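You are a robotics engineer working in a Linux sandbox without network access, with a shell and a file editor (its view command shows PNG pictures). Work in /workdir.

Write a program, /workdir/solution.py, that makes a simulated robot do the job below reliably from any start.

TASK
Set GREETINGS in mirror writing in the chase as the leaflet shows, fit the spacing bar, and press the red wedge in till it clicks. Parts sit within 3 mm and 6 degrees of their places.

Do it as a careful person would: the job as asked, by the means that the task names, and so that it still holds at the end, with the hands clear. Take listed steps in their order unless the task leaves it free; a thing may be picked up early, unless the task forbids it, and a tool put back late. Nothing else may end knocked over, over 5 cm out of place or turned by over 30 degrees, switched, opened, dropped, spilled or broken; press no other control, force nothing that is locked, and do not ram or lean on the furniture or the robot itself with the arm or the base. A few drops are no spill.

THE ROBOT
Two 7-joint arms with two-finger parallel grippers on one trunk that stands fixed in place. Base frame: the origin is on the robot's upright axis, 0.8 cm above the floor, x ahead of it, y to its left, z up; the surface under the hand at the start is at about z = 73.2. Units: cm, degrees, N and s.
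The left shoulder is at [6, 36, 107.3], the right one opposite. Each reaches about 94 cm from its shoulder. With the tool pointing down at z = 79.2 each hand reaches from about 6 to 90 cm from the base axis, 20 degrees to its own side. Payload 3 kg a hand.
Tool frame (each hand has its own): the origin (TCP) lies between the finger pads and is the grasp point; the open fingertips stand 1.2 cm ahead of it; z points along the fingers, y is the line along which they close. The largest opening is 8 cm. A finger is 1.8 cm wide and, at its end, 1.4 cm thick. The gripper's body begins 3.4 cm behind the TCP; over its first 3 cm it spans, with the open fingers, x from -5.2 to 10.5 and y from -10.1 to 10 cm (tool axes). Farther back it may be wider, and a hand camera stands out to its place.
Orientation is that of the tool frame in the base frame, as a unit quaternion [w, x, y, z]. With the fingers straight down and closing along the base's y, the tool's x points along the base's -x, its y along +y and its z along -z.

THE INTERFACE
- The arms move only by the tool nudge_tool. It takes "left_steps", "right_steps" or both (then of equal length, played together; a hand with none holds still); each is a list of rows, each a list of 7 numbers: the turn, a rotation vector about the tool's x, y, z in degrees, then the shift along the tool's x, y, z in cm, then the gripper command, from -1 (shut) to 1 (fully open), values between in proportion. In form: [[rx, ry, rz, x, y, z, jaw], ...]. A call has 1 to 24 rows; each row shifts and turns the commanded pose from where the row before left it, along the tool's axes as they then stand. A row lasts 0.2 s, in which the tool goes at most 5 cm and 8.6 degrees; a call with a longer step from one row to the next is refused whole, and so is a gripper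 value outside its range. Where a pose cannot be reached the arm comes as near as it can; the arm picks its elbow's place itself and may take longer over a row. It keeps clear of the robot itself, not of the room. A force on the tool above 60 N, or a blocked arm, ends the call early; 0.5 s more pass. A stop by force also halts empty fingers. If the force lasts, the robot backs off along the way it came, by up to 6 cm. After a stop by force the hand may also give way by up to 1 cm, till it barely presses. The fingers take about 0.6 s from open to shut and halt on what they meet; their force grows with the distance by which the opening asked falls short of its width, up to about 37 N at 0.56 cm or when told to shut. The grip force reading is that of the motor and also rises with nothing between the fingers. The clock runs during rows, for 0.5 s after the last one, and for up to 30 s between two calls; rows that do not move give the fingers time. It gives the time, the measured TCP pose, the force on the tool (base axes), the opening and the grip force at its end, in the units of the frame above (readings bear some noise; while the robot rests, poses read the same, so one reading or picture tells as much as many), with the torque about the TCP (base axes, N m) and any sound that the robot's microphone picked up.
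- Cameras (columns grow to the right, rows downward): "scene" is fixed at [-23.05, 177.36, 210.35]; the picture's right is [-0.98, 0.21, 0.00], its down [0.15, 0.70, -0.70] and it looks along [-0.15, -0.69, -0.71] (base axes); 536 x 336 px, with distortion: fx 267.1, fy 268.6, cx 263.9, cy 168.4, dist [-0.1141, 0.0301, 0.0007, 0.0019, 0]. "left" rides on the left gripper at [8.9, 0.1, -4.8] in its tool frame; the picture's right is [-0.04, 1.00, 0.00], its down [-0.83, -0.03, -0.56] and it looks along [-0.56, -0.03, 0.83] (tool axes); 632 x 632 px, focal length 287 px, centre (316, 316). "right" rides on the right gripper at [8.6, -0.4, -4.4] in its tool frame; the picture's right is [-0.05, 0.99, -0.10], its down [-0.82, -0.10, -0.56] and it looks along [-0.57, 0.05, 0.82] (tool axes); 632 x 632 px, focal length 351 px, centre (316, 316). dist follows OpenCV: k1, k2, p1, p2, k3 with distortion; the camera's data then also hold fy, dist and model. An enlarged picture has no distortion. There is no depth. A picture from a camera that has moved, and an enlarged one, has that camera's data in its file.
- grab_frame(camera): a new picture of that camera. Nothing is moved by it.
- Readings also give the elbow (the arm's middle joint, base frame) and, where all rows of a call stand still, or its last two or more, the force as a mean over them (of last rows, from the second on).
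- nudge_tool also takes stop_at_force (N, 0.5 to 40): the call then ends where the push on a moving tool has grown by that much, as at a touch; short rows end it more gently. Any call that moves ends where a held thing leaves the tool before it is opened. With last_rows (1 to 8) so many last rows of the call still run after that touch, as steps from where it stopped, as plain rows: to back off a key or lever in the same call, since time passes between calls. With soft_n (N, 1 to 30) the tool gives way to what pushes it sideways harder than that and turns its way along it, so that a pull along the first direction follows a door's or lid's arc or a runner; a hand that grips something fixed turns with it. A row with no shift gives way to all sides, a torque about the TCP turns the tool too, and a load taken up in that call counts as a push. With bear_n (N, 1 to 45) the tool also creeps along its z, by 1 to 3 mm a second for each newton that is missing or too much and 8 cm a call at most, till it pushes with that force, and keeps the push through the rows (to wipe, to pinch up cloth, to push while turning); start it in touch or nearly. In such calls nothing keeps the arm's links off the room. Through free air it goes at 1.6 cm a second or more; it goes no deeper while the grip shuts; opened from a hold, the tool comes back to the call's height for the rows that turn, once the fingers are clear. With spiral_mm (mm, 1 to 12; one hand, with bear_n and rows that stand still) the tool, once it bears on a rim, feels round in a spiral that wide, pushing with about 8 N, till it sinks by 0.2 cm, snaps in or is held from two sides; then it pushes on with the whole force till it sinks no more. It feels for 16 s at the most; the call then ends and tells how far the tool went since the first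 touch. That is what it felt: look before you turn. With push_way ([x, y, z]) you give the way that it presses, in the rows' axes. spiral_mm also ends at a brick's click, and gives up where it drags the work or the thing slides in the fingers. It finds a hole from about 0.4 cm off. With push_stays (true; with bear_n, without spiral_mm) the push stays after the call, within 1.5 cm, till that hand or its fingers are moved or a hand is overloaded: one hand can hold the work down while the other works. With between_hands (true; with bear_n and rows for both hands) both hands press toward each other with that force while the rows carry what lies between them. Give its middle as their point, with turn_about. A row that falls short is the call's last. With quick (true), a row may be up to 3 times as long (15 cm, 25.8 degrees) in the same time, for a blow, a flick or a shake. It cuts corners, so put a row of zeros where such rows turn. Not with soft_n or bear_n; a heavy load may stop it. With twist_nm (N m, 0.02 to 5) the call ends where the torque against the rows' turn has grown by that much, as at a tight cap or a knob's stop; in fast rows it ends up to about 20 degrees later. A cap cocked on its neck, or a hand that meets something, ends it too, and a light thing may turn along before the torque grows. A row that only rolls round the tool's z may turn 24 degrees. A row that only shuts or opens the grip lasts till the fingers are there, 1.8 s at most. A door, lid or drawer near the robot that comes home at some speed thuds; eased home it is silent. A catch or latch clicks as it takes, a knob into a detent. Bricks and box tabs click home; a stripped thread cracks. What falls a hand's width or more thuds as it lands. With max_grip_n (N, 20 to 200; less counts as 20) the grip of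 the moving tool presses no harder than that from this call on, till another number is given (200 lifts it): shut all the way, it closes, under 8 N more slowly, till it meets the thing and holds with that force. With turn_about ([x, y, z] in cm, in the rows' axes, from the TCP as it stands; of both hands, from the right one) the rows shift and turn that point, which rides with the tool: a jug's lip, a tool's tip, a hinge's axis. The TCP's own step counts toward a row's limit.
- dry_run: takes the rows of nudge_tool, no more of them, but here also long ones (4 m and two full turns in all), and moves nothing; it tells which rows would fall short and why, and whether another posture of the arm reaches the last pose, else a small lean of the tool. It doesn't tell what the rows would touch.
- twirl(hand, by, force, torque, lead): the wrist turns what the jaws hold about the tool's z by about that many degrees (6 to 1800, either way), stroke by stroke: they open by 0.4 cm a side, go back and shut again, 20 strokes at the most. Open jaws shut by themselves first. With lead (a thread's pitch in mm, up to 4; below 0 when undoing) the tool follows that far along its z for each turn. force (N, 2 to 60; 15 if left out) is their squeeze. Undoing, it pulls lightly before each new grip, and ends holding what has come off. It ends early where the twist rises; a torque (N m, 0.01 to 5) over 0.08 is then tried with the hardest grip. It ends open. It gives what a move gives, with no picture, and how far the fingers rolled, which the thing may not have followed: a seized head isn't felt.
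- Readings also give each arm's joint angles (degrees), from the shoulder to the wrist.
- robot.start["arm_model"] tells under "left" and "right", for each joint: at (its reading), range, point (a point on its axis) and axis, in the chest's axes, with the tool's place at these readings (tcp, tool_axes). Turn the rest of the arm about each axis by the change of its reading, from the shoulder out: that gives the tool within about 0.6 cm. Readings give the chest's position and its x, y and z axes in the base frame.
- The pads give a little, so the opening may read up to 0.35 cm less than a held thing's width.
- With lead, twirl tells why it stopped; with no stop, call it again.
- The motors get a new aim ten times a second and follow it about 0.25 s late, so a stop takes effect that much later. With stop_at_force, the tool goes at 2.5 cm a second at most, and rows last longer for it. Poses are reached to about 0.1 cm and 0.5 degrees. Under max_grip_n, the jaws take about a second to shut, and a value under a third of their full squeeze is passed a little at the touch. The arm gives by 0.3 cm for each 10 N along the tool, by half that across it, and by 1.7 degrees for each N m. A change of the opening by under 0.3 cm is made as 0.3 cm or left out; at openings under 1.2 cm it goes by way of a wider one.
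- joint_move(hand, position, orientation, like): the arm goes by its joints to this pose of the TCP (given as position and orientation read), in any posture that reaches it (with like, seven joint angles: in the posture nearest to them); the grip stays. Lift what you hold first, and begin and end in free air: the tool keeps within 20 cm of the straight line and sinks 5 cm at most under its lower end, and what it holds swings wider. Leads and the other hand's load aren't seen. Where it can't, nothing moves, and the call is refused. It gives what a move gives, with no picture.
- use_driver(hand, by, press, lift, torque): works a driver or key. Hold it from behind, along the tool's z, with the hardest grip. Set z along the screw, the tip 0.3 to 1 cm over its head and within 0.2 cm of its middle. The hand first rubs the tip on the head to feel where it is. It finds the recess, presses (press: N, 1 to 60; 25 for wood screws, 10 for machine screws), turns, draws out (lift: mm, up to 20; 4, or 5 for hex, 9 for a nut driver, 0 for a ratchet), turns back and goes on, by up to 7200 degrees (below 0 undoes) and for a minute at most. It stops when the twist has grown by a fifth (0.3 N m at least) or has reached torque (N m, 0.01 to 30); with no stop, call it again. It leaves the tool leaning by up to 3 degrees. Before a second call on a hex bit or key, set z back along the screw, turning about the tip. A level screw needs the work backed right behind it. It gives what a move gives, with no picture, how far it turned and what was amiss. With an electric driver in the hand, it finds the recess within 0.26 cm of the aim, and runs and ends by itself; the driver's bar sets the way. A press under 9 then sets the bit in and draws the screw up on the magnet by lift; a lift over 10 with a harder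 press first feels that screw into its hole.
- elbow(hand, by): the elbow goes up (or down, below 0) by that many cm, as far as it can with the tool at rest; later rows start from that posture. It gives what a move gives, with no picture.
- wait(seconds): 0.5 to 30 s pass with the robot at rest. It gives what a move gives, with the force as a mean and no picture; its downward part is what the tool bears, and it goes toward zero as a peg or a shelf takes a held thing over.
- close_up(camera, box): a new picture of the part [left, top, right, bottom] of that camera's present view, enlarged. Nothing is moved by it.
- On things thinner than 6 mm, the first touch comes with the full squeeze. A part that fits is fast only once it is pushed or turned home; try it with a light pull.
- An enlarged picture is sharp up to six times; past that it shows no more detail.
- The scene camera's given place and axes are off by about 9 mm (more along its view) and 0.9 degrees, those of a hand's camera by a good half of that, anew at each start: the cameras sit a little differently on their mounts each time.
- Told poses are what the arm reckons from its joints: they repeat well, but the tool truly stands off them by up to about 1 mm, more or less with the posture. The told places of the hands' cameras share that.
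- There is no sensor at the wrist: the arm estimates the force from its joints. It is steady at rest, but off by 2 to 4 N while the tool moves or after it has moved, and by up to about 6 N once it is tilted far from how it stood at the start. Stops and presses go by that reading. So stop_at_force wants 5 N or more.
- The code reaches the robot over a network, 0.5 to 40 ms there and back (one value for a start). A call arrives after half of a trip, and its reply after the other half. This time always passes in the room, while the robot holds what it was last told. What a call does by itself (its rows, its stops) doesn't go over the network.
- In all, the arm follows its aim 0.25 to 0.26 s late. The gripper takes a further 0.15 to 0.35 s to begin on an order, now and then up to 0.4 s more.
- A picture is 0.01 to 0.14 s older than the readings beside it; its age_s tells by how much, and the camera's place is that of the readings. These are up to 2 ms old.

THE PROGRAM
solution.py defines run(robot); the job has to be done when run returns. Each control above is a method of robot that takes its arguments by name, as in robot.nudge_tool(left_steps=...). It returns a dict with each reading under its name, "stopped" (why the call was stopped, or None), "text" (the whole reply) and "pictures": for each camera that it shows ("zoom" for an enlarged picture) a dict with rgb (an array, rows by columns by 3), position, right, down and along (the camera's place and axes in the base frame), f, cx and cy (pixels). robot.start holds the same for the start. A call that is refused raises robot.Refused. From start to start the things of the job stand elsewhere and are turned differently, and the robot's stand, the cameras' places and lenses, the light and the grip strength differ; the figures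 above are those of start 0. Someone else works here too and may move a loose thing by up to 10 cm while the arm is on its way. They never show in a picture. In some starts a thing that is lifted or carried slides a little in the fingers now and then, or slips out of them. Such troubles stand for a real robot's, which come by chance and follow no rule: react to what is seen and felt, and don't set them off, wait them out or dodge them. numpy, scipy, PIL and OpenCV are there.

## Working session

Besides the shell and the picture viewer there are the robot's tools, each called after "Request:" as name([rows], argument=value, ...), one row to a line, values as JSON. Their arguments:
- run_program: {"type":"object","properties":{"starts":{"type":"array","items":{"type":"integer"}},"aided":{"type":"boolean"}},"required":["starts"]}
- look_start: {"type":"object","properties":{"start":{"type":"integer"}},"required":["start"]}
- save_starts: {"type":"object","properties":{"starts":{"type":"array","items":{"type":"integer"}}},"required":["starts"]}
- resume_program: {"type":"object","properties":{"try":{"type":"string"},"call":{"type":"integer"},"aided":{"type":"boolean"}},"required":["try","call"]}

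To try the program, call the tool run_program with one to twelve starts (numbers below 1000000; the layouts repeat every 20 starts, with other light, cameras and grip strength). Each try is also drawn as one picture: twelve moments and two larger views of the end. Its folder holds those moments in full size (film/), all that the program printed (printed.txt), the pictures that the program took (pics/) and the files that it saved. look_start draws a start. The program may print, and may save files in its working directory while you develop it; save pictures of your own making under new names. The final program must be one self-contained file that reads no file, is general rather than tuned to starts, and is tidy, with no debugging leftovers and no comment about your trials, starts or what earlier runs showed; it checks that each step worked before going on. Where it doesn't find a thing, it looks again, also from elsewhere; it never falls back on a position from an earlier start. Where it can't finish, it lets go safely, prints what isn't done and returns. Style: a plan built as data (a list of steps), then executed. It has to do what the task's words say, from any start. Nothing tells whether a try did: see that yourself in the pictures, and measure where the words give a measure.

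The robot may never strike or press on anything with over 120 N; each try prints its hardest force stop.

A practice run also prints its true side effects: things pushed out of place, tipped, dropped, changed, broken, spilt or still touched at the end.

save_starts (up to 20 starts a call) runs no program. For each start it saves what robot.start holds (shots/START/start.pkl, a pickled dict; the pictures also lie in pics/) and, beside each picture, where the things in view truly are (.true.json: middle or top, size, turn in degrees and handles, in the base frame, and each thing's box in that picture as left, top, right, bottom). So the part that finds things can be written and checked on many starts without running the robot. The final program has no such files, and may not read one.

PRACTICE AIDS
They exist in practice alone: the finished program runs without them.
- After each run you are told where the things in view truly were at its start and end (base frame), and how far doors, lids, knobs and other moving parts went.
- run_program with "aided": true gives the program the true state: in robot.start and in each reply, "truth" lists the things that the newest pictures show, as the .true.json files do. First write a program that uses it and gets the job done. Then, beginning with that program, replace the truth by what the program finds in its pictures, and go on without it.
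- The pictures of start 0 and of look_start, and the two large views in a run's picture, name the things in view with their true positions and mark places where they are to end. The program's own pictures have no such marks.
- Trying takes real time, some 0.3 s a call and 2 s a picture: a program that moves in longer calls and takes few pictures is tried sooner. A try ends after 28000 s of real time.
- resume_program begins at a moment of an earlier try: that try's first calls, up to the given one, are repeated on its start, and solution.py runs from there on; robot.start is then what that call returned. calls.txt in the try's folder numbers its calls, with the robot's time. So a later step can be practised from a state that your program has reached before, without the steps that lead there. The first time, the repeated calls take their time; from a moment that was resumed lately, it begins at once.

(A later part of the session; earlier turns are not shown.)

```bash
cd /workdir && wc -l src/*.py && python3 dev/rep.py 16; cat dev/rep.py; cat dev/foot.py
```

```text
  240 src/1_shapes.py
  314 src/2_vision.py
  215 src/3_arm.py
  264 src/4_bench.py
  188 src/5_grasps.py
  311 src/6_skills.py
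   62 src/7_plan.py
 1594 total
-- 016_start0 512s #360 cpu 59.03927 Done: the type is set, the bar
   min match: load 0.85 chase 0.92 seat 0.76 | final off 0.1 | picks 14 false 0
    500s #354   text: heard: snap [1.4, 2.1, -1.1] [-6.6, -2.3, 22.6]
-- 016_start11 521s #401 cpu 74.33521 Not done: set letter 4, E; set
   min match: load 0.87 chase 0.94 seat 0.63 | final off 0.12 | picks 12 false 0
    434s #316   text: heard: snap [-0.7, -0.9, 1.4] [-1.8, -1.7, 9.6]
    441s #321  SEAT T 0.3 [0.11 0.03] 2.3 m0.63 v0.76 OFF
    441s #321 TROUBLE out of place: T
    450s #329 TROUBLE neither arm gets at that place in the chase
    456s #335 TROUBLE neither arm gets at that place in the chase
    461s #341 TROUBLE neither arm gets at that place in the chase
-- 016_start21 607s #419 cpu 64.39728 Done: the type is set, the bar
   min match: load 0.84 chase 0.93 seat 0.74 | final off 0.07 | picks 17 false 0
    284s #178 TROUBLE the E slipped out of the fingers
    589s #410   text: heard: snap [-9.3, 4.4, 24.4] [-0.5, 0.1, 0.2]
-- 016_start23 614s #424 cpu 67.25609 Done: the type is set, the bar
   min match: load 0.86 chase 0.89 seat 0.75 | final off 0.16 | picks 18 false 1
import sys,glob,re,pickle,numpy as np
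W=dict(g=2.7,r=2.5,e=2.1,t=2.3,i=1.2,n=2.9,s=2.2)
for d in sorted(glob.glob(f'/workdir/runs/{int(sys.argv[1]):03d}_*'),key=lambda d:int(d.split('start')[1])):
    L=open(d+'/log.txt').read().split('\n')
    print('--',d.split('/')[-1],L[-2][:22],open(d+'/printed.txt').read().strip().split('\n')[-1][:30])
    f=lambda k:[float(re.search(r' m(\d\.\d+)',l)[1]) for l in L if k in l]
    fin=[l for l in L if 'SEAT' in l and ' 0.3 [' in l]
    off=[np.hypot(*map(float,re.search(r'\[(.*?)\]',l)[1].split())) for l in fin]
    print('   min match: load',min(f('  load'),default=0),'chase',min(f('  chase'),default=0),'seat',min(f('SEAT'),default=0),'| final off',round(max(off,default=0),2),'| picks',sum(' pick ' in l for l in L),'false',sum(' pick ' in l and 'False' in l for l in L))
    n=0
    for l in L:
        if 'TROUBLE' in l or 'heard' in l or 'OFF' in l or 'fall short' in l:
            n+=1
            if n<7: print('   ',l[:130])


import pickle,time,traceback,io,base64,zlib
RESUME=None
np.set_printoptions(precision=2,suppress=True,linewidth=170)
_run=run
def run(robot):
    LOG=open('log.txt','w')
    now=[0.,0]
    def log(*a): print(f'{now[0]:.0f}s #{now[1]}',*a,file=LOG,flush=True)
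    globals()['log']=log
    T={}
    def note(d):
        now[0]=d.get('t',now[0])
        if d.get('truth'):
            for n in {t['name'] for t in d['truth']}: T[n]=[t for t in d['truth'] if t['name']==n]
        if d.get('stopped'): log('  STOPPED',d['stopped'][:70],d['left_ft_force'],d['right_ft_force'])
        for l in d['text'].split('\n'):
            if not l.startswith(('t:','left_','right_','chest','left joints','right joints','taken','every row')) and 'times;' not in l and not d.get('stopped'): log('  text:',l[:130],*([d['left_ft_force'],d['right_ft_force']] if 'heard' in l else []))
        return d
    note(robot.start)
    def hook(n):
        f=getattr(robot,n)
        def g(**k):
            now[1]+=1
            return note(f(**k))
        setattr(robot,n,g)
    for n in ('grab_frame','close_up','nudge_tool','dry_run'): hook(n)
    def cmp(p):
        ts=[t for n,l in T.items() for t in l if n==f'letter {p.kind.lower()} block' or (len(p.kind)>1 and p.kind in n)]
        if not ts: return ''
        t=min(ts,key=lambda t:np.linalg.norm(p.place[:2]-t['centre'][:2]))
        return f"truth err {p.box.pose[:3,3]-t['centre']} {wrapped(yaw_of(p.pose)-t['yaw']):.1f} tilt {t['tilt']}"
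    def wrap(owner,name,after=None,before=None):
        f=getattr(owner,name) if owner else globals()[name]
        def g(*a,**k):
            if before: before(*a,**k)
            r=f(*a,**k)
            if after: after(r,*a,**k)
            return r
        if owner: setattr(owner,name,g)
        else: globals()[name]=g
    last=[None];B=[None]
    SNAP={}
    class P(pickle.Pickler):
        def persistent_id(s,o):
            if o is robot: return 'robot'
            if isinstance(o,type) and globals().get(o.__name__) is o and o is not Rotation: return o.__name__
            if isinstance(o,np.ndarray) and o.size>1e5: return o.shape
    class U(pickle.Unpickler):
        def persistent_load(s,i): return robot if i=='robot' else np.ones(i,np.float32) if isinstance(i,tuple) else _C[i]
    _C={k:v for k,v in globals().items() if isinstance(v,type)}
    def begin(s,t):
        log('==',s.purpose);B[0]=t
        f=io.BytesIO();P(f).dump(t);SNAP[now[1]]=(PLAN.index(s),base64.b64encode(zlib.compress(f.getvalue())).decode())
    wrap(None,'carry_out',before=begin)
    wrap(None,'adjust',lambda r,tr:log('adjust',[len(t) for t in tr],r[0][:3,3],rotation_of(r[0]),'miss',round(r[2],4),'scale',round(np.mean([p.scale for p in r[1] if p.kind not in SPARES]),4),cmp(r[1][0])))
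    def gr(w): return f"q{np.degrees(np.arctan2(-w.grip[0,1],w.grip[1,1])):.0f} tilt{np.degrees(np.arcsin(w.grip[2,0])):.0f}"
    wrap(Typesetter,'pick',lambda r,s,p,w:log(' pick',p.kind,w.arm.side,'final' if w.final else f'via {w.goal[:2,3]}',gr(w),f'cost {w.cost:.1f}',r,p.place,f'w {w.arm.width}'))
    wrap(Typesetter,'check_load',lambda r,s,a:log('  load',f'm{last[0].match:.2f}',a.load.place,f'{tilt_of(a.pose@a.load.pose):.1f}',cmp(replace(a.load,pose=a.pose@a.load.pose))))
    wrap(Typesetter,'check_chase',lambda r,s,*a:log('  chase',f'm{last[0].match:.2f} v{last[0].visible:.2f}',s.bench.chase.place,f'{yaw_of(s.bench.chase.pose):.2f} {tilt_of(s.bench.chase.pose):.2f}'))
    def seat(r,s,v,slot,tol):
        d=inverse(s.seat_pose(slot))@FA[0].part.pose
        log(' SEAT',KINDS[slot],tol,d[:2,3],f'{yaw_of(d):.1f} m{FA[0].match:.2f} v{FA[0].visible:.2f}','' if slot in s.bench.seated else 'OFF')
    wrap(Typesetter,'check_seat',seat)
    FA=[None];wrap(None,'fit_about',lambda r,*a,**k:FA.__setitem__(0,r))
    def sc(r,s,a,c,rad):
        if r:
            p=min(r,key=lambda p:np.linalg.norm(p.place-c))
            log('  scan',rad,''.join(q.kind[0] for q in r),p.kind,cmp(p))
        else: log('  scan',rad,'nothing')
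    wrap(Bench,'scan',sc)
    SI=open('sight.txt','w')
    def rec(r,v,kinds,*a):
        for f in r: print(now[1],f.part.kind,f'{f.match:.2f} {f.contrast:.2f} {f.visible:.2f} {v.eye[2]-f.part.place[2]:.0f} {f.part.scale:.3f}',cmp(f.part),file=SI,flush=True)
    wrap(None,'recognise',rec)
    wrap(None,'fit_about',lambda f,v,g,*a,**k:g.kind=='bar' and log('   barfit',len(v),f'm{f.match:.2f} v{f.visible:.2f}',cmp(f.part)))
    REC=[];PIC=[0]
    def seen(r,*a):
        if not hasattr(r,'number'): r.number=PIC[0];PIC[0]+=1
    wrap(Arm,'snap',seen);wrap(Arm,'zoom',seen)
    def fitted(r,v,g,reach,**k):
        v=v[0]
        if last[0] is None or last[0].view is not v or last[0].part.kind!=g.kind or r.match>last[0].match: last[0]=r
        if (g.close or g.kind in('chase','bar')) and not (REC and REC[-1]['n']==v.number):
            REC.append(dict(n=v.number,call=now[1],pose=v.pose,blockers=[(b.pose,b.half) for b in (*v.blockers,*k.get('blockers',()))],guess=(g.kind,g.pose,g.scale,g.close)))
    wrap(None,'fit',fitted)
    _T=Trouble.__init__
    Trouble.__init__=lambda s,*a:(log('TROUBLE',*a),_T(s,*a))[1]
    if RESUME:
        t=U(io.BytesIO(zlib.decompress(base64.b64decode(RESUME[1])))).load()
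        Typesetter.__init__=lambda s,r:s.__dict__.update(t.__dict__)
        del PLAN[:RESUME[0]]
    t0=time.process_time()
    try: _run(robot)
    finally:
        b=B[0].bench;log('cpu',time.process_time()-t0)
        pickle.dump(dict(T=T,SNAP=SNAP,REC=REC,mounts={a.side:a.mount for a in b.arms},table=b.table,scale=b.scale,chase=b.chase and b.chase.pose,leaflet=b.leaflet and (b.leaflet.pose,b.leaflet.half),loose=[(p.kind,p.pose,p.scale) for p in b.loose],seated=[(p.kind,p.pose,p.scale) for p in b.seated.values()]),open('state.pkl','wb'))
```

```bash
cd /workdir && cat src/1_shapes.py src/2_vision.py
```

```text
"""Sets GREETINGS in mirror writing in the chase, fits the spacing bar and presses the wedge home.

Lengths are in cm, angles in degrees, poses are 4 x 4 matrices in the base frame. A part's own frame lies in
the middle of its top face, with x along the line of type, y toward the head of the letters and z up.
"""
import itertools
import re
from dataclasses import dataclass, replace

import cv2
import numpy as np
from scipy import fft, ndimage
from scipy.spatial.transform import Rotation

WORD = "GREETINGS"
UP = np.array([0.0, 0.0, 1.0])


# ---------------------------------------------------------------- geometry

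def shift(x=0.0, y=0.0, z=0.0):
    pose = np.eye(4)
    pose[:3, 3] = x, y, z
    return pose


def turn(x=0.0, y=0.0, z=0.0):
    pose = np.eye(4)
    pose[:3, :3] = cv2.Rodrigues(np.radians([x, y, z]))[0]
    return pose


def frame(axes, origin):
    left, _, right = np.linalg.svd(axes)
    pose = shift(*origin)
    pose[:3, :3] = left @ right
    return pose


def inverse(pose):
    return np.linalg.inv(pose)


def apply(pose, points):
    return np.asarray(points, float) @ pose[:3, :3].T + pose[:3, 3]


def unit(vectors):
    return vectors / np.linalg.norm(vectors, axis=-1, keepdims=True)


def rotation_of(pose):
    return Rotation.from_matrix(pose[:3, :3]).as_rotvec(degrees=True)


def yaw_of(pose):
    return np.degrees(np.arctan2(pose[1, 0], pose[0, 0]))


def tilt_of(pose):
    return np.degrees(np.arccos(np.clip(pose[2, 2], -1, 1)))


def levelled(pose):
    return shift(*pose[:3, 3]) @ turn(z=yaw_of(pose))


def wrapped(angle, middle=0.0):
    return (angle - middle + 180) % 360 - 180 + middle


def raised(pose, height):
    return shift(z=height) @ pose


def apart(first, second):
    """The distance and the angle between two poses."""
    step = inverse(first) @ second
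    return np.linalg.norm(step[:3, 3]), np.linalg.norm(rotation_of(step))


@dataclass
class Box:
    pose: np.ndarray
    half: np.ndarray

    @classmethod
    def spanning(cls, pose, corner, opposite):
        corner, opposite = np.array(corner, float), np.array(opposite, float)
        return cls(pose @ shift(*(corner + opposite) / 2), abs(opposite - corner) / 2)

    def grown(self, margin):
        return Box(self.pose, self.half + margin)

    def distance(self, points):
        """Signed distance of points from the box, below zero inside it."""
        over = abs(apply(inverse(self.pose), points)) - self.half
        return np.linalg.norm(np.maximum(over, 0), axis=-1) + np.minimum(over.max(-1), 0)

    def hides(self, eye, points):
        """Which points the box covers for a camera at eye."""
        inward = inverse(self.pose)
        eye = apply(inward, eye)
        rays = apply(inward, points) - eye + 1e-9
        first, second = (-self.half - eye) / rays, (self.half - eye) / rays
        enter, leave = np.minimum(first, second).max(-1), np.maximum(first, second).min(-1)
        return (enter < leave) & (enter < 1) & (leave > 0)

    def skin(self, spacing):
        """Points all over the box's faces."""
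        ticks = [np.linspace(-1, 1, int(np.ceil(2 * half / spacing)) + 1) for half in self.half]
        grid = np.stack(np.meshgrid(*ticks), -1).reshape(-1, 3)
        return apply(self.pose, grid[abs(grid).max(1) == 1] * self.half)


# ---------------------------------------------------------------- shapes of the parts, at nominal size

BLOCK_DEPTH, BLOCK_HEIGHT = 3.4, 2.35
POCKET_LENGTH, POCKET_WIDTH, POCKET_DEPTH = 22.6, 5.3, 1.0
LETTER_GAP, TRAY_FLOOR = 0.016, 0.4

# Block width and the mirrored face's outlines in tenths of a millimetre, with the ink on the left.
TYPEFACE = {
    "A": (3.1, "145,-155 145,-89 130,-89 69,155 -66,155 -130,-89 -145,-89 -145,-155 2,-155 2,-89 -23,-89 -16,-58 "
               "34,-58 41,-89 18,-89 18,-155", "-7,-15 10,62 26,-15"),
    "E": (2.1, "95,-155 95,-90 81,-90 81,90 95,90 95,155 -95,155 -95,37 -33,37 -33,90 1,90 1,26 -22,26 -22,-19 "
               "1,-19 1,-90 -33,-90 -33,-27 -95,-27 -95,-155"),
    "G": (2.7, "-30,-155 15,-155 40,-150 60,-142 78,-131 95,-114 107,-96 119,-65 125,-30 125,30 116,77 107,98 "
               "88,124 71,137 45,149 17,155 -20,155 -48,153 -84,144 -108,132 -108,39 -27,39 -26,71 -19,83 -11,88 "
               "4,88 12,85 19,76 22,58 22,-64 19,-77 7,-87 -14,-86 -22,-78 -26,-68 -26,-54 -9,-54 -9,4 -125,4 "
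               "-125,-54 -109,-54 -109,-131 -80,-144"),
    "I": (1.2, "50,-155 50,-90 37,-90 37,90 50,90 50,155 -50,155 -50,90 -37,90 -37,-90 -50,-90 -50,-155"),
    "L": (1.9, "85,-155 85,-90 71,-90 71,90 85,90 85,155 -30,155 -30,90 -5,90 -5,-90 -30,-90 -30,-54 -85,-54 "
               "-85,-155"),
    "N": (2.9, "-37,-155 50,22 50,-90 36,-90 36,-155 134,-155 134,-90 119,-90 119,90 134,90 134,155 27,155 -52,-3 "
               "-52,90 -38,90 -38,155 -135,155 -135,90 -120,90 -120,-155"),
    "O": (2.8, "22,-155 49,-149 69,-141 92,-124 112,-97 126,-55 130,-22 130,22 126,55 112,97 92,124 69,141 49,149 "
               "22,155 -22,155 -49,149 -69,141 -92,124 -112,97 -126,55 -130,22 -130,-22 -126,-55 -112,-97 -92,-124 "
               "-69,-141 -49,-149 -22,-155",
          "-18,-80 -23,-66 -23,66 -18,80 -8,86 8,86 18,80 23,66 23,-66 18,-80 8,-86 -8,-86"),
    "R": (2.5, "-21,-155 -21,-47 -15,-32 -6,-26 14,-25 14,-90 -6,-90 -6,-155 114,-155 114,-90 100,-90 100,90 114,90 "
               "114,155 -42,155 -68,147 -83,136 -94,119 -101,101 -105,77 -104,48 -96,17 -85,0 -74,-9 -92,-22 "
               "-99,-36 -102,-90 -115,-90 -115,-155", "-19,40 -19,79 -14,86 -6,90 14,90 14,25 -6,25 -14,29"),
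    "S": (2.2, "98,-135 98,-59 31,-59 28,-73 19,-81 3,-81 -5,-73 -6,-61 -2,-55 9,-47 39,-36 64,-21 81,-4 92,13 "
               "100,41 100,83 96,102 87,121 66,142 46,151 25,155 -31,154 -62,146 -88,134 -88,62 -30,62 -24,75 "
               "-12,82 2,78 7,69 3,58 -6,51 -58,28 -76,14 -86,1 -98,-28 -100,-57 -98,-81 -93,-101 -81,-123 -64,-138 "
               "-44,-148 -16,-155 18,-155 62,-148"),
    "T": (2.3, "58,-155 58,-90 40,-90 40,90 57,90 57,61 105,61 105,155 -105,155 -105,61 -57,61 -57,90 -40,90 "
               "-40,-90 -58,-90 -58,-155"),
}

# Mixes of log red, green and blue that rise on leaving a face, whatever the light's colour.
WARMTH = np.array([1.0, 0.3, -1.0], np.float32)
WARM_HUE = np.array([1.0, 0.1, -1.0], np.float32)
NOT_RED = np.array([-0.7, 1.0, -0.3], np.float32)
BRIGHTNESS = np.array([1.0, 1.0, 0.5], np.float32)


class Shape:
    """A part's size, and its edges as evenly spaced points with their directions and outward normals."""

    def __init__(self, size, edges, tone, spacing, fewest=1):
        self.size, self.tone, self.spacing = np.array(size, float), tone, spacing
        samples = []
        for start, end, outward in edges:
            count = max(fewest, round(np.linalg.norm(end - start) / spacing))
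            samples += [(start + (end - start) * (k + 0.5) / count, unit(end - start), outward) for k in range(count)]
        self.points, self.tangents, self.normals = np.swapaxes(samples, 0, 1)


def loop(corners):
    """The edges of a level outline that has its inside on the left."""
    return [(start, end, np.cross(unit(end - start), UP)) for start, end in zip(corners, np.roll(corners, -1, 0))]


def rectangle(width, depth, height=0.0):
    return np.array([[1, -1, 1], [1, 1, 1], [-1, 1, 1], [-1, -1, 1]]) * [width / 2, depth / 2, height]


def uprights(width, depth, top, bottom):
    """The four upright edges of a block, as they show when it is looked at along the line of type."""
    return [(corner, corner + (bottom - top) * UP, np.sign(corner) * [0, 1, 0])
            for corner in rectangle(width, depth, top)]


def letter_shape(width, *outlines, close=False):
    """From close by a block is seen from low down: its flank shows too, and anything may lie behind its edges."""
    edges = []
    for outline in outlines:
        edges += loop(np.array([(*corner.split(","), 0) for corner in outline.split()], float) / 100)
    if close:
        edges += loop(rectangle(width, BLOCK_DEPTH, -BLOCK_HEIGHT))
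        edges += uprights(width - 0.08, BLOCK_DEPTH, -1.1, -BLOCK_HEIGHT)
    return Shape((width, BLOCK_DEPTH, BLOCK_HEIGHT), edges, None if close else WARMTH, 0.12)


FRONT_PLATE = rectangle(9.0, 1.4, 0.1)[::-1] + [0, -4.2, 0]
SHAPES = {letter: letter_shape(*face) for letter, face in TYPEFACE.items()}
SHAPES["chase"] = Shape((29.0, 11.0, 1.8), loop(rectangle(29.0, 11.0)) + loop(FRONT_PLATE), WARM_HUE, 0.3)
SHAPES["bar"] = Shape((22.45, 1.8, 2.0), loop(rectangle(22.42, 1.77)), None, 0.4, 16)
SHAPES["wedge"] = Shape((1.6, 3.2, 2.1), loop(rectangle(1.6, 3.2)) + loop(rectangle(1.6, 3.2, -1.6)), NOT_RED, 0.12)
CLOSE_SHAPES = SHAPES | {letter: letter_shape(*face, close=True) for letter, face in TYPEFACE.items()}
CLOSE_SHAPES["wedge"] = Shape(SHAPES["wedge"].size, loop(rectangle(1.6, 3.2)) + uprights(1.6, 3.2, 0, -1.6), None, 0.12)
LETTERS = tuple(TYPEFACE)
SPARES = tuple(letter for letter in LETTERS if letter not in WORD)
REVERSIBLE = ("I", "O", "bar", "wedge")


@dataclass(eq=False)
class Part:
    kind: str
    pose: np.ndarray
    scale: float = 1.0
    close: bool = False

    @property
    def shape(self):
        return (CLOSE_SHAPES if self.close else SHAPES)[self.kind]

    @property
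    def size(self):
        return self.shape.size * self.scale

    @property
    def place(self):
        return self.pose[:3, 3]

    @property
    def box(self):
        return Box(self.pose @ shift(z=-self.size[2] / 2), self.size / 2)

    @property
    def core(self):
        return self.box.grown(-0.01)

    @property
    def outline(self):
        return apply(self.pose, self.shape.points * self.scale)


# ---------------------------------------------------------------- vision

class View:
    """A picture with its camera's pose and the boxes that block its sight."""

    def __init__(self, picture, mount, blockers=()):
        axes = np.stack([picture["right"], picture["down"], picture["along"]], 1)
        self.told = frame(axes, picture["position"])
        self.pose = self.told @ mount
        self.focal = picture["f"]
        self.centre = np.array([picture["cx"], picture["cy"]]) - 0.5
        self.image = np.asarray(picture["rgb"], np.float32) + 6
        self.blockers = list(blockers)

    @property
    def eye(self):
        return self.pose[:3, 3]

    def pixels(self, points):
        local = apply(inverse(self.pose), points)
        return self.centre + self.focal * local[..., :2] / np.maximum(local[..., 2:], 1e-3)

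    def pixel_size(self, point):
        return abs(apply(inverse(self.pose), point)[2]) / self.focal

    def colours(self, points):
        """The colours at a two-dimensional array of points."""
        at = np.clip(self.pixels(points), -1, 1e4).astype(np.float32)
        return cv2.remap(self.image, at, None, cv2.INTER_LINEAR, borderMode=cv2.BORDER_REPLICATE)

    def tones(self, points, mix):
        return np.log(self.colours(points)) @ mix

    def sees(self, points, blockers=()):
        at = self.pixels(points)
        seen = ((at > 2) & (at < np.array(self.image.shape[1::-1]) - 3)).all(-1)
        for box in (*self.blockers, *blockers):
            seen &= ~box.hides(self.eye, points)
        return seen


@dataclass
class Sighting:
    """A part fitted to some views: the outline points in view, how well each lies on an edge, its plane of sight."""
    part: Part
    views: list
    index: np.ndarray
    hits: np.ndarray
    planes: np.ndarray

    @property
    def view(self):
        return self.views[0]

    @property
    def match(self):
        return self.hits.mean() if len(self.hits) else 0.0

    @property
    def sure(self):
        return self.match > (0.76 if self.part.kind in LETTERS and not self.part.close else 0.6)

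    @property
    def visible(self):
        """The share of the outline that is in view, of all that the part itself does not hide."""
        return len(self.hits) / sum(np.sum(~self.part.core.hides(view.eye, self.part.outline)) for view in self.views)

    @property
    def contrast(self):
        """How far the hue within the outline differs from that outside it."""
        part, shape, view = self.part, self.part.shape, self.view
        outward = shape.normals @ part.pose[:3, :3].T * (0.13 if part.kind in LETTERS else 0.4)
        at = np.stack([part.outline - outward, part.outline + outward])
        seen = view.sees(at).all(0) & ~part.core.hides(view.eye, part.outline)
        steps = np.diff(view.tones(at, shape.tone - shape.tone.mean()), axis=0)[0]
        return np.percentile(steps[seen], 60) if seen.any() else 0.0

    @property
    def merit(self):
        """Length of outline found, less a penalty for what should show and does not."""
        return (self.match - 0.6) * len(self.hits) * self.part.shape.spacing

    def at_scale(self, scale):
        """The part of known size that would look the same."""
        way = (self.part.place - self.view.eye) * (scale / self.part.scale - 1)
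        return Part(self.part.kind, shift(*way) @ self.part.pose, scale)


def slopes_across(view, points, across, along, reach, blur, logarithmic):
    """Offsets along short lines across the outline, and how fast the colours change there."""
    half = int(2 * reach / blur) + 5
    offsets = np.arange(-half, half + 1) * blur / 2
    lines = points[:, None] + offsets[:, None] * across[:, None]
    colours = np.mean([view.colours(lines + share * along[:, None]) for share in (-0.33, 0, 0.33)], 0)
    colours = np.log(colours) if logarithmic else colours
    return offsets[4:-4], 5 * ndimage.gaussian_filter1d(colours, 2, axis=1, order=1, mode="nearest")[:, 4:-4]


def best_peaks(offsets, response, spread):
    """Each line's strongest peak near its middle: where it lies and how high it is, or zeros."""
    before, middle, after = response[:, :-2], response[:, 1:-1], response[:, 2:]
    heights = np.where((middle > before) & (middle >= after), np.maximum(middle, 0), 0)
    places = offsets[1:-1] + np.diff(offsets)[0] * (after - before) / np.maximum(4 * middle - 2 * (before + after), 1e-6)
    best = np.arange(len(response)), (heights * np.exp(-0.5 * (offsets[1:-1] / spread) ** 2)).argmax(1)
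    return places[best] * (heights[best] > 0), heights[best]


def nearest_edges(view, part, reach, blockers):
    """For each visible outline point: its index, the way across the line of sight, and the edge's offset and step."""
    shape = part.shape
    index = np.flatnonzero(view.sees(part.outline, [*blockers, part.core]))
    if len(index) < 8:
        return None
    points = part.outline[index]
    outward = shape.normals[index] @ part.pose[:3, :3].T
    along = shape.tangents[index] @ part.pose[:3, :3].T * shape.spacing
    across = unit(np.cross(along, points - view.eye))
    across *= np.sign((across * outward).sum(1))[:, None]
    pixel = view.pixel_size(points.mean(0))
    offsets, slopes = slopes_across(view, points, across, along, reach, max(0.8 * pixel, reach / 7), True)
    response = np.linalg.norm(slopes, axis=-1)
    if shape.tone is not None:
        crease = (part.kind == "wedge") & (((view.eye - points) * outward).sum(1) > 0) & (shape.points[index, 2] == 0)
        response[~crease] = slopes[~crease] @ shape.tone
    offset, strength = best_peaks(offsets, response, reach)
    # Hue tells which edge is the right one, but it is blurred; plain brightness tells exactly where the edge lies.
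    blur = max(0.6 * pixel, reach / 7)
    offsets, slopes = slopes_across(view, points + offset[:, None] * across, across, along, 2.5 * blur, blur, False)
    return index, across, offset + best_peaks(offsets, np.linalg.norm(slopes, axis=-1), 1.3 * blur)[0], strength


def fit(views, guess, reach, slide=1.0, lift=0.0, lean=0.0, grow=0.0, blockers=()):
    """Lays a part's outline on the pictures' edges; slide, lift, lean and grow tell how unsure the guess is."""
    part = replace(guess)
    fine = max(1.1 * views[0].pixel_size(part.place), 0.025, part.shape.spacing / 8)
    stiffness = 1 / np.maximum([slide, slide, lift, *np.radians([lean, lean, 10]), grow], 1e-6)
    total = np.zeros(7)
    for reach in (*np.geomspace(max(reach, 2 * fine), 2 * fine, 5), 2 * fine):
        edges = list(filter(None, (nearest_edges(view, part, reach, blockers) for view in views)))
        if not edges:
            return Sighting(part, views, np.zeros(0, int), np.zeros(0), np.zeros((0, 3)))
        index, across, offset, strength = map(np.concatenate, zip(*edges))
        points = part.outline[index]
        lever = points - part.place
        slopes = np.column_stack([across, np.cross(lever, across), (lever * across).sum(1)])
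        clear = np.clip(strength / 0.04 - 0.5, 0, 1)
        change = np.zeros(7)
        for width in (1.0, 0.5, 0.35, 0.35):
            weight = clear / (1 + ((offset - slopes @ change) / (width * reach)) ** 2) ** 2 / (0.5 * reach) ** 2
            change = np.linalg.solve(slopes.T * weight @ slopes + np.diag(stiffness ** 2),
                                     slopes.T @ (weight * offset) - stiffness ** 2 * total)
        total += change
        part.pose = shift(*part.place + change[:3]) @ turn(*np.degrees(change[3:6])) @ shift(*-part.place) @ part.pose
        part.scale *= 1 + change[6]
    hits = clear * np.exp(-0.5 * ((offset - slopes @ change) / fine) ** 2)
    rays = unit(points + offset[:, None] * across - views[0].eye)
    planes = unit(across - rays * (across * rays).sum(1, keepdims=True)) @ views[0].pose[:3, :3]
    return Sighting(part, views, index, hits, planes)


def best_of(sightings):
    return max(sightings, key=lambda sighting: sighting.match)


def fit_about(views, guess, spread, reach, **options):
    """The best level fit from a fan of starts across and along a part, since one edge can pass for another."""
    for axis in np.eye(3)[np.argsort(guess.size[:2])]:
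        best = best_of(fit(views, replace(guess, pose=guess.pose @ shift(*offset * axis)), reach, **options)
                       for offset in np.linspace(-spread, spread, 2 * round(spread / reach / 1.5) + 1))
        guess = best.part
    return best


def level_grid(centre, radius, cell):
    ticks = np.arange(-round(radius / cell), round(radius / cell)) * cell
    x, y = np.meshgrid(ticks, ticks, indexing="ij")
    return centre + np.stack([x, y, np.zeros_like(x)], -1)


def edge_field(view, grid, cell, kind):
    """The edges on a level grid as complex numbers; their angles are doubled where either side may be the part's."""
    shape = SHAPES[kind]
    corners = [np.array([x, y, 0]) * cell / 4 for x in (-1, 1) for y in (-1, 1)]
    # A part of one colour covers its footprint at every height, which strips the flanks off its silhouette.
    tone = np.max([ndimage.gaussian_filter(np.mean([
        view.tones(grid + corner - depth * UP, BRIGHTNESS if shape.tone is None else shape.tone)
        for corner in corners], 0), 0.6) for depth in ((0, 0.7, 1.4) if kind == "wedge" else (0,))], 0)
    field = (ndimage.sobel(tone, 0) + 1j * ndimage.sobel(tone, 1)) / 8
    return (field * view.sees(grid) / np.hypot(abs(field), 0.06)) ** (2 if shape.tone is None else 1)


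def candidates(views, kinds, centre, radius, scale, cell, least):
    """Upright parts of these kinds, with their tops level with centre, whose outlines roughly match the views."""
    grid = level_grid(centre, radius, cell)
    field = np.mean([edge_field(view, grid, cell, kinds[0]) for view in views], 0)
    extent = np.linalg.norm(SHAPES[kinds[0]].size[:2]) / 2 / cell
    side = fft.next_fast_len(len(grid) + int(extent))
    spectrum = fft.fft2(field.astype(np.complex64), (side, side))
    found = []
    for kind in kinds:
        shape = SHAPES[kind]
        points, normals = (xyz[shape.points[:, 2] >= 0] @ [1, 1j, 0] for xyz in (shape.points, shape.normals))
        best, best_yaw = np.zeros((2, len(grid), len(grid)))
        for yaw in np.linspace(0, 360, int(4.5 * extent), endpoint=False):
            spin = np.exp(1j * np.radians(yaw))
            at = np.round(points * spin * scale / cell)
            stencil = np.zeros((side, side), np.complex64)
            np.add.at(stencil, (at.real.astype(int), at.imag.astype(int)),
                      (normals * spin) ** (2 if shape.tone is None else 1) / len(at))
            score = fft.ifft2(spectrum * fft.fft2(stencil).conj()).real[:len(grid), :len(grid)]
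            best_yaw[score > best] = yaw
            best = np.maximum(best, score)
        for i, j in np.argwhere((best > least) & (best == ndimage.maximum_filter(best, 7))):
            found.append((best[i, j], Part(kind, shift(*grid[i, j]) @ turn(z=best_yaw[i, j]), scale)))
    return sorted(found, key=lambda entry: -entry[0])


def recognise(view, kinds, centre, radius, scale):
    """Sightings of the upright parts of these kinds around centre, sized as if their tops were level with it."""
    cell = 0.5 if "chase" in kinds else 0.125
    rough = candidates([view], kinds, centre, radius, scale, cell, 0.36)[:300]
    guesses = [guess for score, guess in rough
               if not any(other > score + 0.16 and np.linalg.norm(rival.place - guess.place) < 1.5
                          for other, rival in rough)]
    guesses += [replace(guess, pose=guess.pose @ turn(z=180)) for guess in guesses if guess.kind in ("N", "S")]
    if "wedge" in kinds:
        guesses = [fit_about([view], guess, 0.6, 0.2).part for guess in guesses]
    sightings = [fit([view], guess, 2 * cell, lean=1.0, grow=0.1) for guess in guesses]
    kept = []
    for sighting in sorted(sightings, key=lambda each: -each.merit):
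        if (sighting.sure and sighting.visible > 0.6 and abs(sighting.part.scale / scale - 1) < 0.2
                and sighting.contrast > 0.17
                and all(other.part.box.distance(sighting.part.outline - 0.8 * UP).min() > -0.2 for other in kept)):
            kept.append(sighting)
    return kept


def find_bar(views, centre, radius, scale):
    """The bar may be as brown as its tray, so it is told by its outline in several views and by its plain top."""
    top = np.stack(np.meshgrid(np.linspace(-10, 10, 60), np.linspace(-0.65, 0.65, 14), 0), -1)[:, :, 0] * scale
    best, bar = 0.7, None
    for _, guess in candidates(views, ("bar",), centre, radius, scale, 0.2, 0.35)[:5]:
        sighting = fit_about(views, guess, 0.45, 0.2, lift=0.3)
        streaks = max(np.ptp(view.tones(apply(sighting.part.pose, top), BRIGHTNESS).mean(1)) for view in views)
        if sighting.visible > 0.8 and sighting.match - 0.15 * streaks > best:
            best, bar = sighting.match - 0.15 * streaks, sighting.part
    return bar


def adjust(tracks):
    """Solves for a camera's mounting error and for level parts, each given by its sightings from several poses."""
    parts = [replace(track[0].part, pose=levelled(track[0].part.pose)) for track in tracks]
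    middle = np.mean([part.place for part in parts], 0)
    # The shared unknowns: the mount's shift and turn, and the slight tilt of the arm's own reckoning.
    stiffness = np.concatenate([[0.1] * 3, [5.0] * 3, [20.0] * 2, [1e-3] * 5 * len(parts)])
    shared = np.zeros(8)
    for width in (5, 5, 1, 0.3, 0.1, 0.06, 0.06, 0.06):
        mount = shift(*shared[:3]) @ turn(*np.degrees(shared[3:6]))
        sag = shift(*middle) @ turn(*np.degrees(shared[6:])) @ shift(*-middle)
        slopes, misses = [], []
        for number, (part, track) in enumerate(zip(parts, tracks)):
            for sighting in track:
                camera = sag @ sighting.view.told @ mount
                index, seen_planes = sighting.index[sighting.hits > 0.5], sighting.planes[sighting.hits > 0.5]
                lever = part.shape.points[index] * part.scale @ part.pose[:3, :3].T
                local = apply(inverse(camera), part.place + lever)
                planes = seen_planes @ camera[:3, :3].T
                rows = np.zeros((len(local), len(stiffness)))
                rows[:, :8] = -np.column_stack([seen_planes, np.cross(local, seen_planes),
                                                np.cross(part.place + lever - middle, planes)[:, :2]])
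                rows[:, 8 + 5 * number:13 + 5 * number] = np.column_stack(
                    [planes, np.cross(lever, planes)[:, 2], (lever * planes).sum(1)])
                slopes.append(rows)
                misses.append((local * seen_planes).sum(1))
        slopes, misses = np.vstack(slopes), np.concatenate(misses)
        weight = 1 / (1 + (misses / width) ** 2) ** 2
        pull = stiffness ** 2 * np.pad(shared, (0, 5 * len(parts)))
        change = -np.linalg.solve(slopes.T * weight @ slopes + np.diag(stiffness ** 2),
                                  slopes.T @ (weight * misses) + pull)
        shared += change[:8]
        for part, own in zip(parts, change[8:].reshape(-1, 5)):
            part.pose = shift(*own[:3]) @ part.pose @ turn(z=np.degrees(own[3]))
            part.scale *= 1 + own[4]
    return mount, parts, np.median(abs(misses))


LEAFLET_WIDTH, LEAFLET_HEIGHT, LEAFLET_LEAN = 42.0, 29.7, 26.0
NOT_PAPER = np.array([0.7, -0.6, -0.7], np.float32)


def find_leaflet(views, chase, table):
    """The leaning leaflet behind the chase as a box, found by its paper's lower and side edges, or None."""
    foot = [(0, y, 0, 0, 0, -1) for y in np.linspace(-20, 20, 14)]
    sides = [(0, side * LEAFLET_WIDTH / 2, z, 0, side, 0) for side in (-1, 1) for z in (1, 2.5, 4, 6, 8)]
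    points, normals = (apply(turn(y=LEAFLET_LEAN), half) for half in np.hsplit(np.array(foot + sides), 2))
    x, y = np.meshgrid(np.arange(5, 40, 0.6), np.arange(-25, 25, 0.8))
    places = np.column_stack([chase.place[0] + x.ravel(), chase.place[1] + y.ravel(), np.full(x.size, table)])
    best, pose = 0.4, None
    for yaw in range(-36, 37, 2):
        at = places[:, None] + apply(turn(z=yaw), points)
        out = 0.7 * apply(turn(z=yaw), normals)
        votes, looks = 0, 0.3
        for view in views:
            seen = view.sees(at)
            votes += seen * np.clip((view.tones(at + out, NOT_PAPER) - view.tones(at - out, NOT_PAPER)) / 0.4, -1, 1)
            looks += seen
        score = (votes / looks).mean(1)
        if score.max() > best:
            best, pose = score.max(), shift(*places[score.argmax()]) @ turn(z=yaw) @ turn(y=LEAFLET_LEAN)
    if pose is None:
        return None
    return Box.spanning(pose, (-1.0, -LEAFLET_WIDTH / 2 - 1.5, -2), (20, LEAFLET_WIDTH / 2 + 1.5, LEAFLET_HEIGHT + 1))
```

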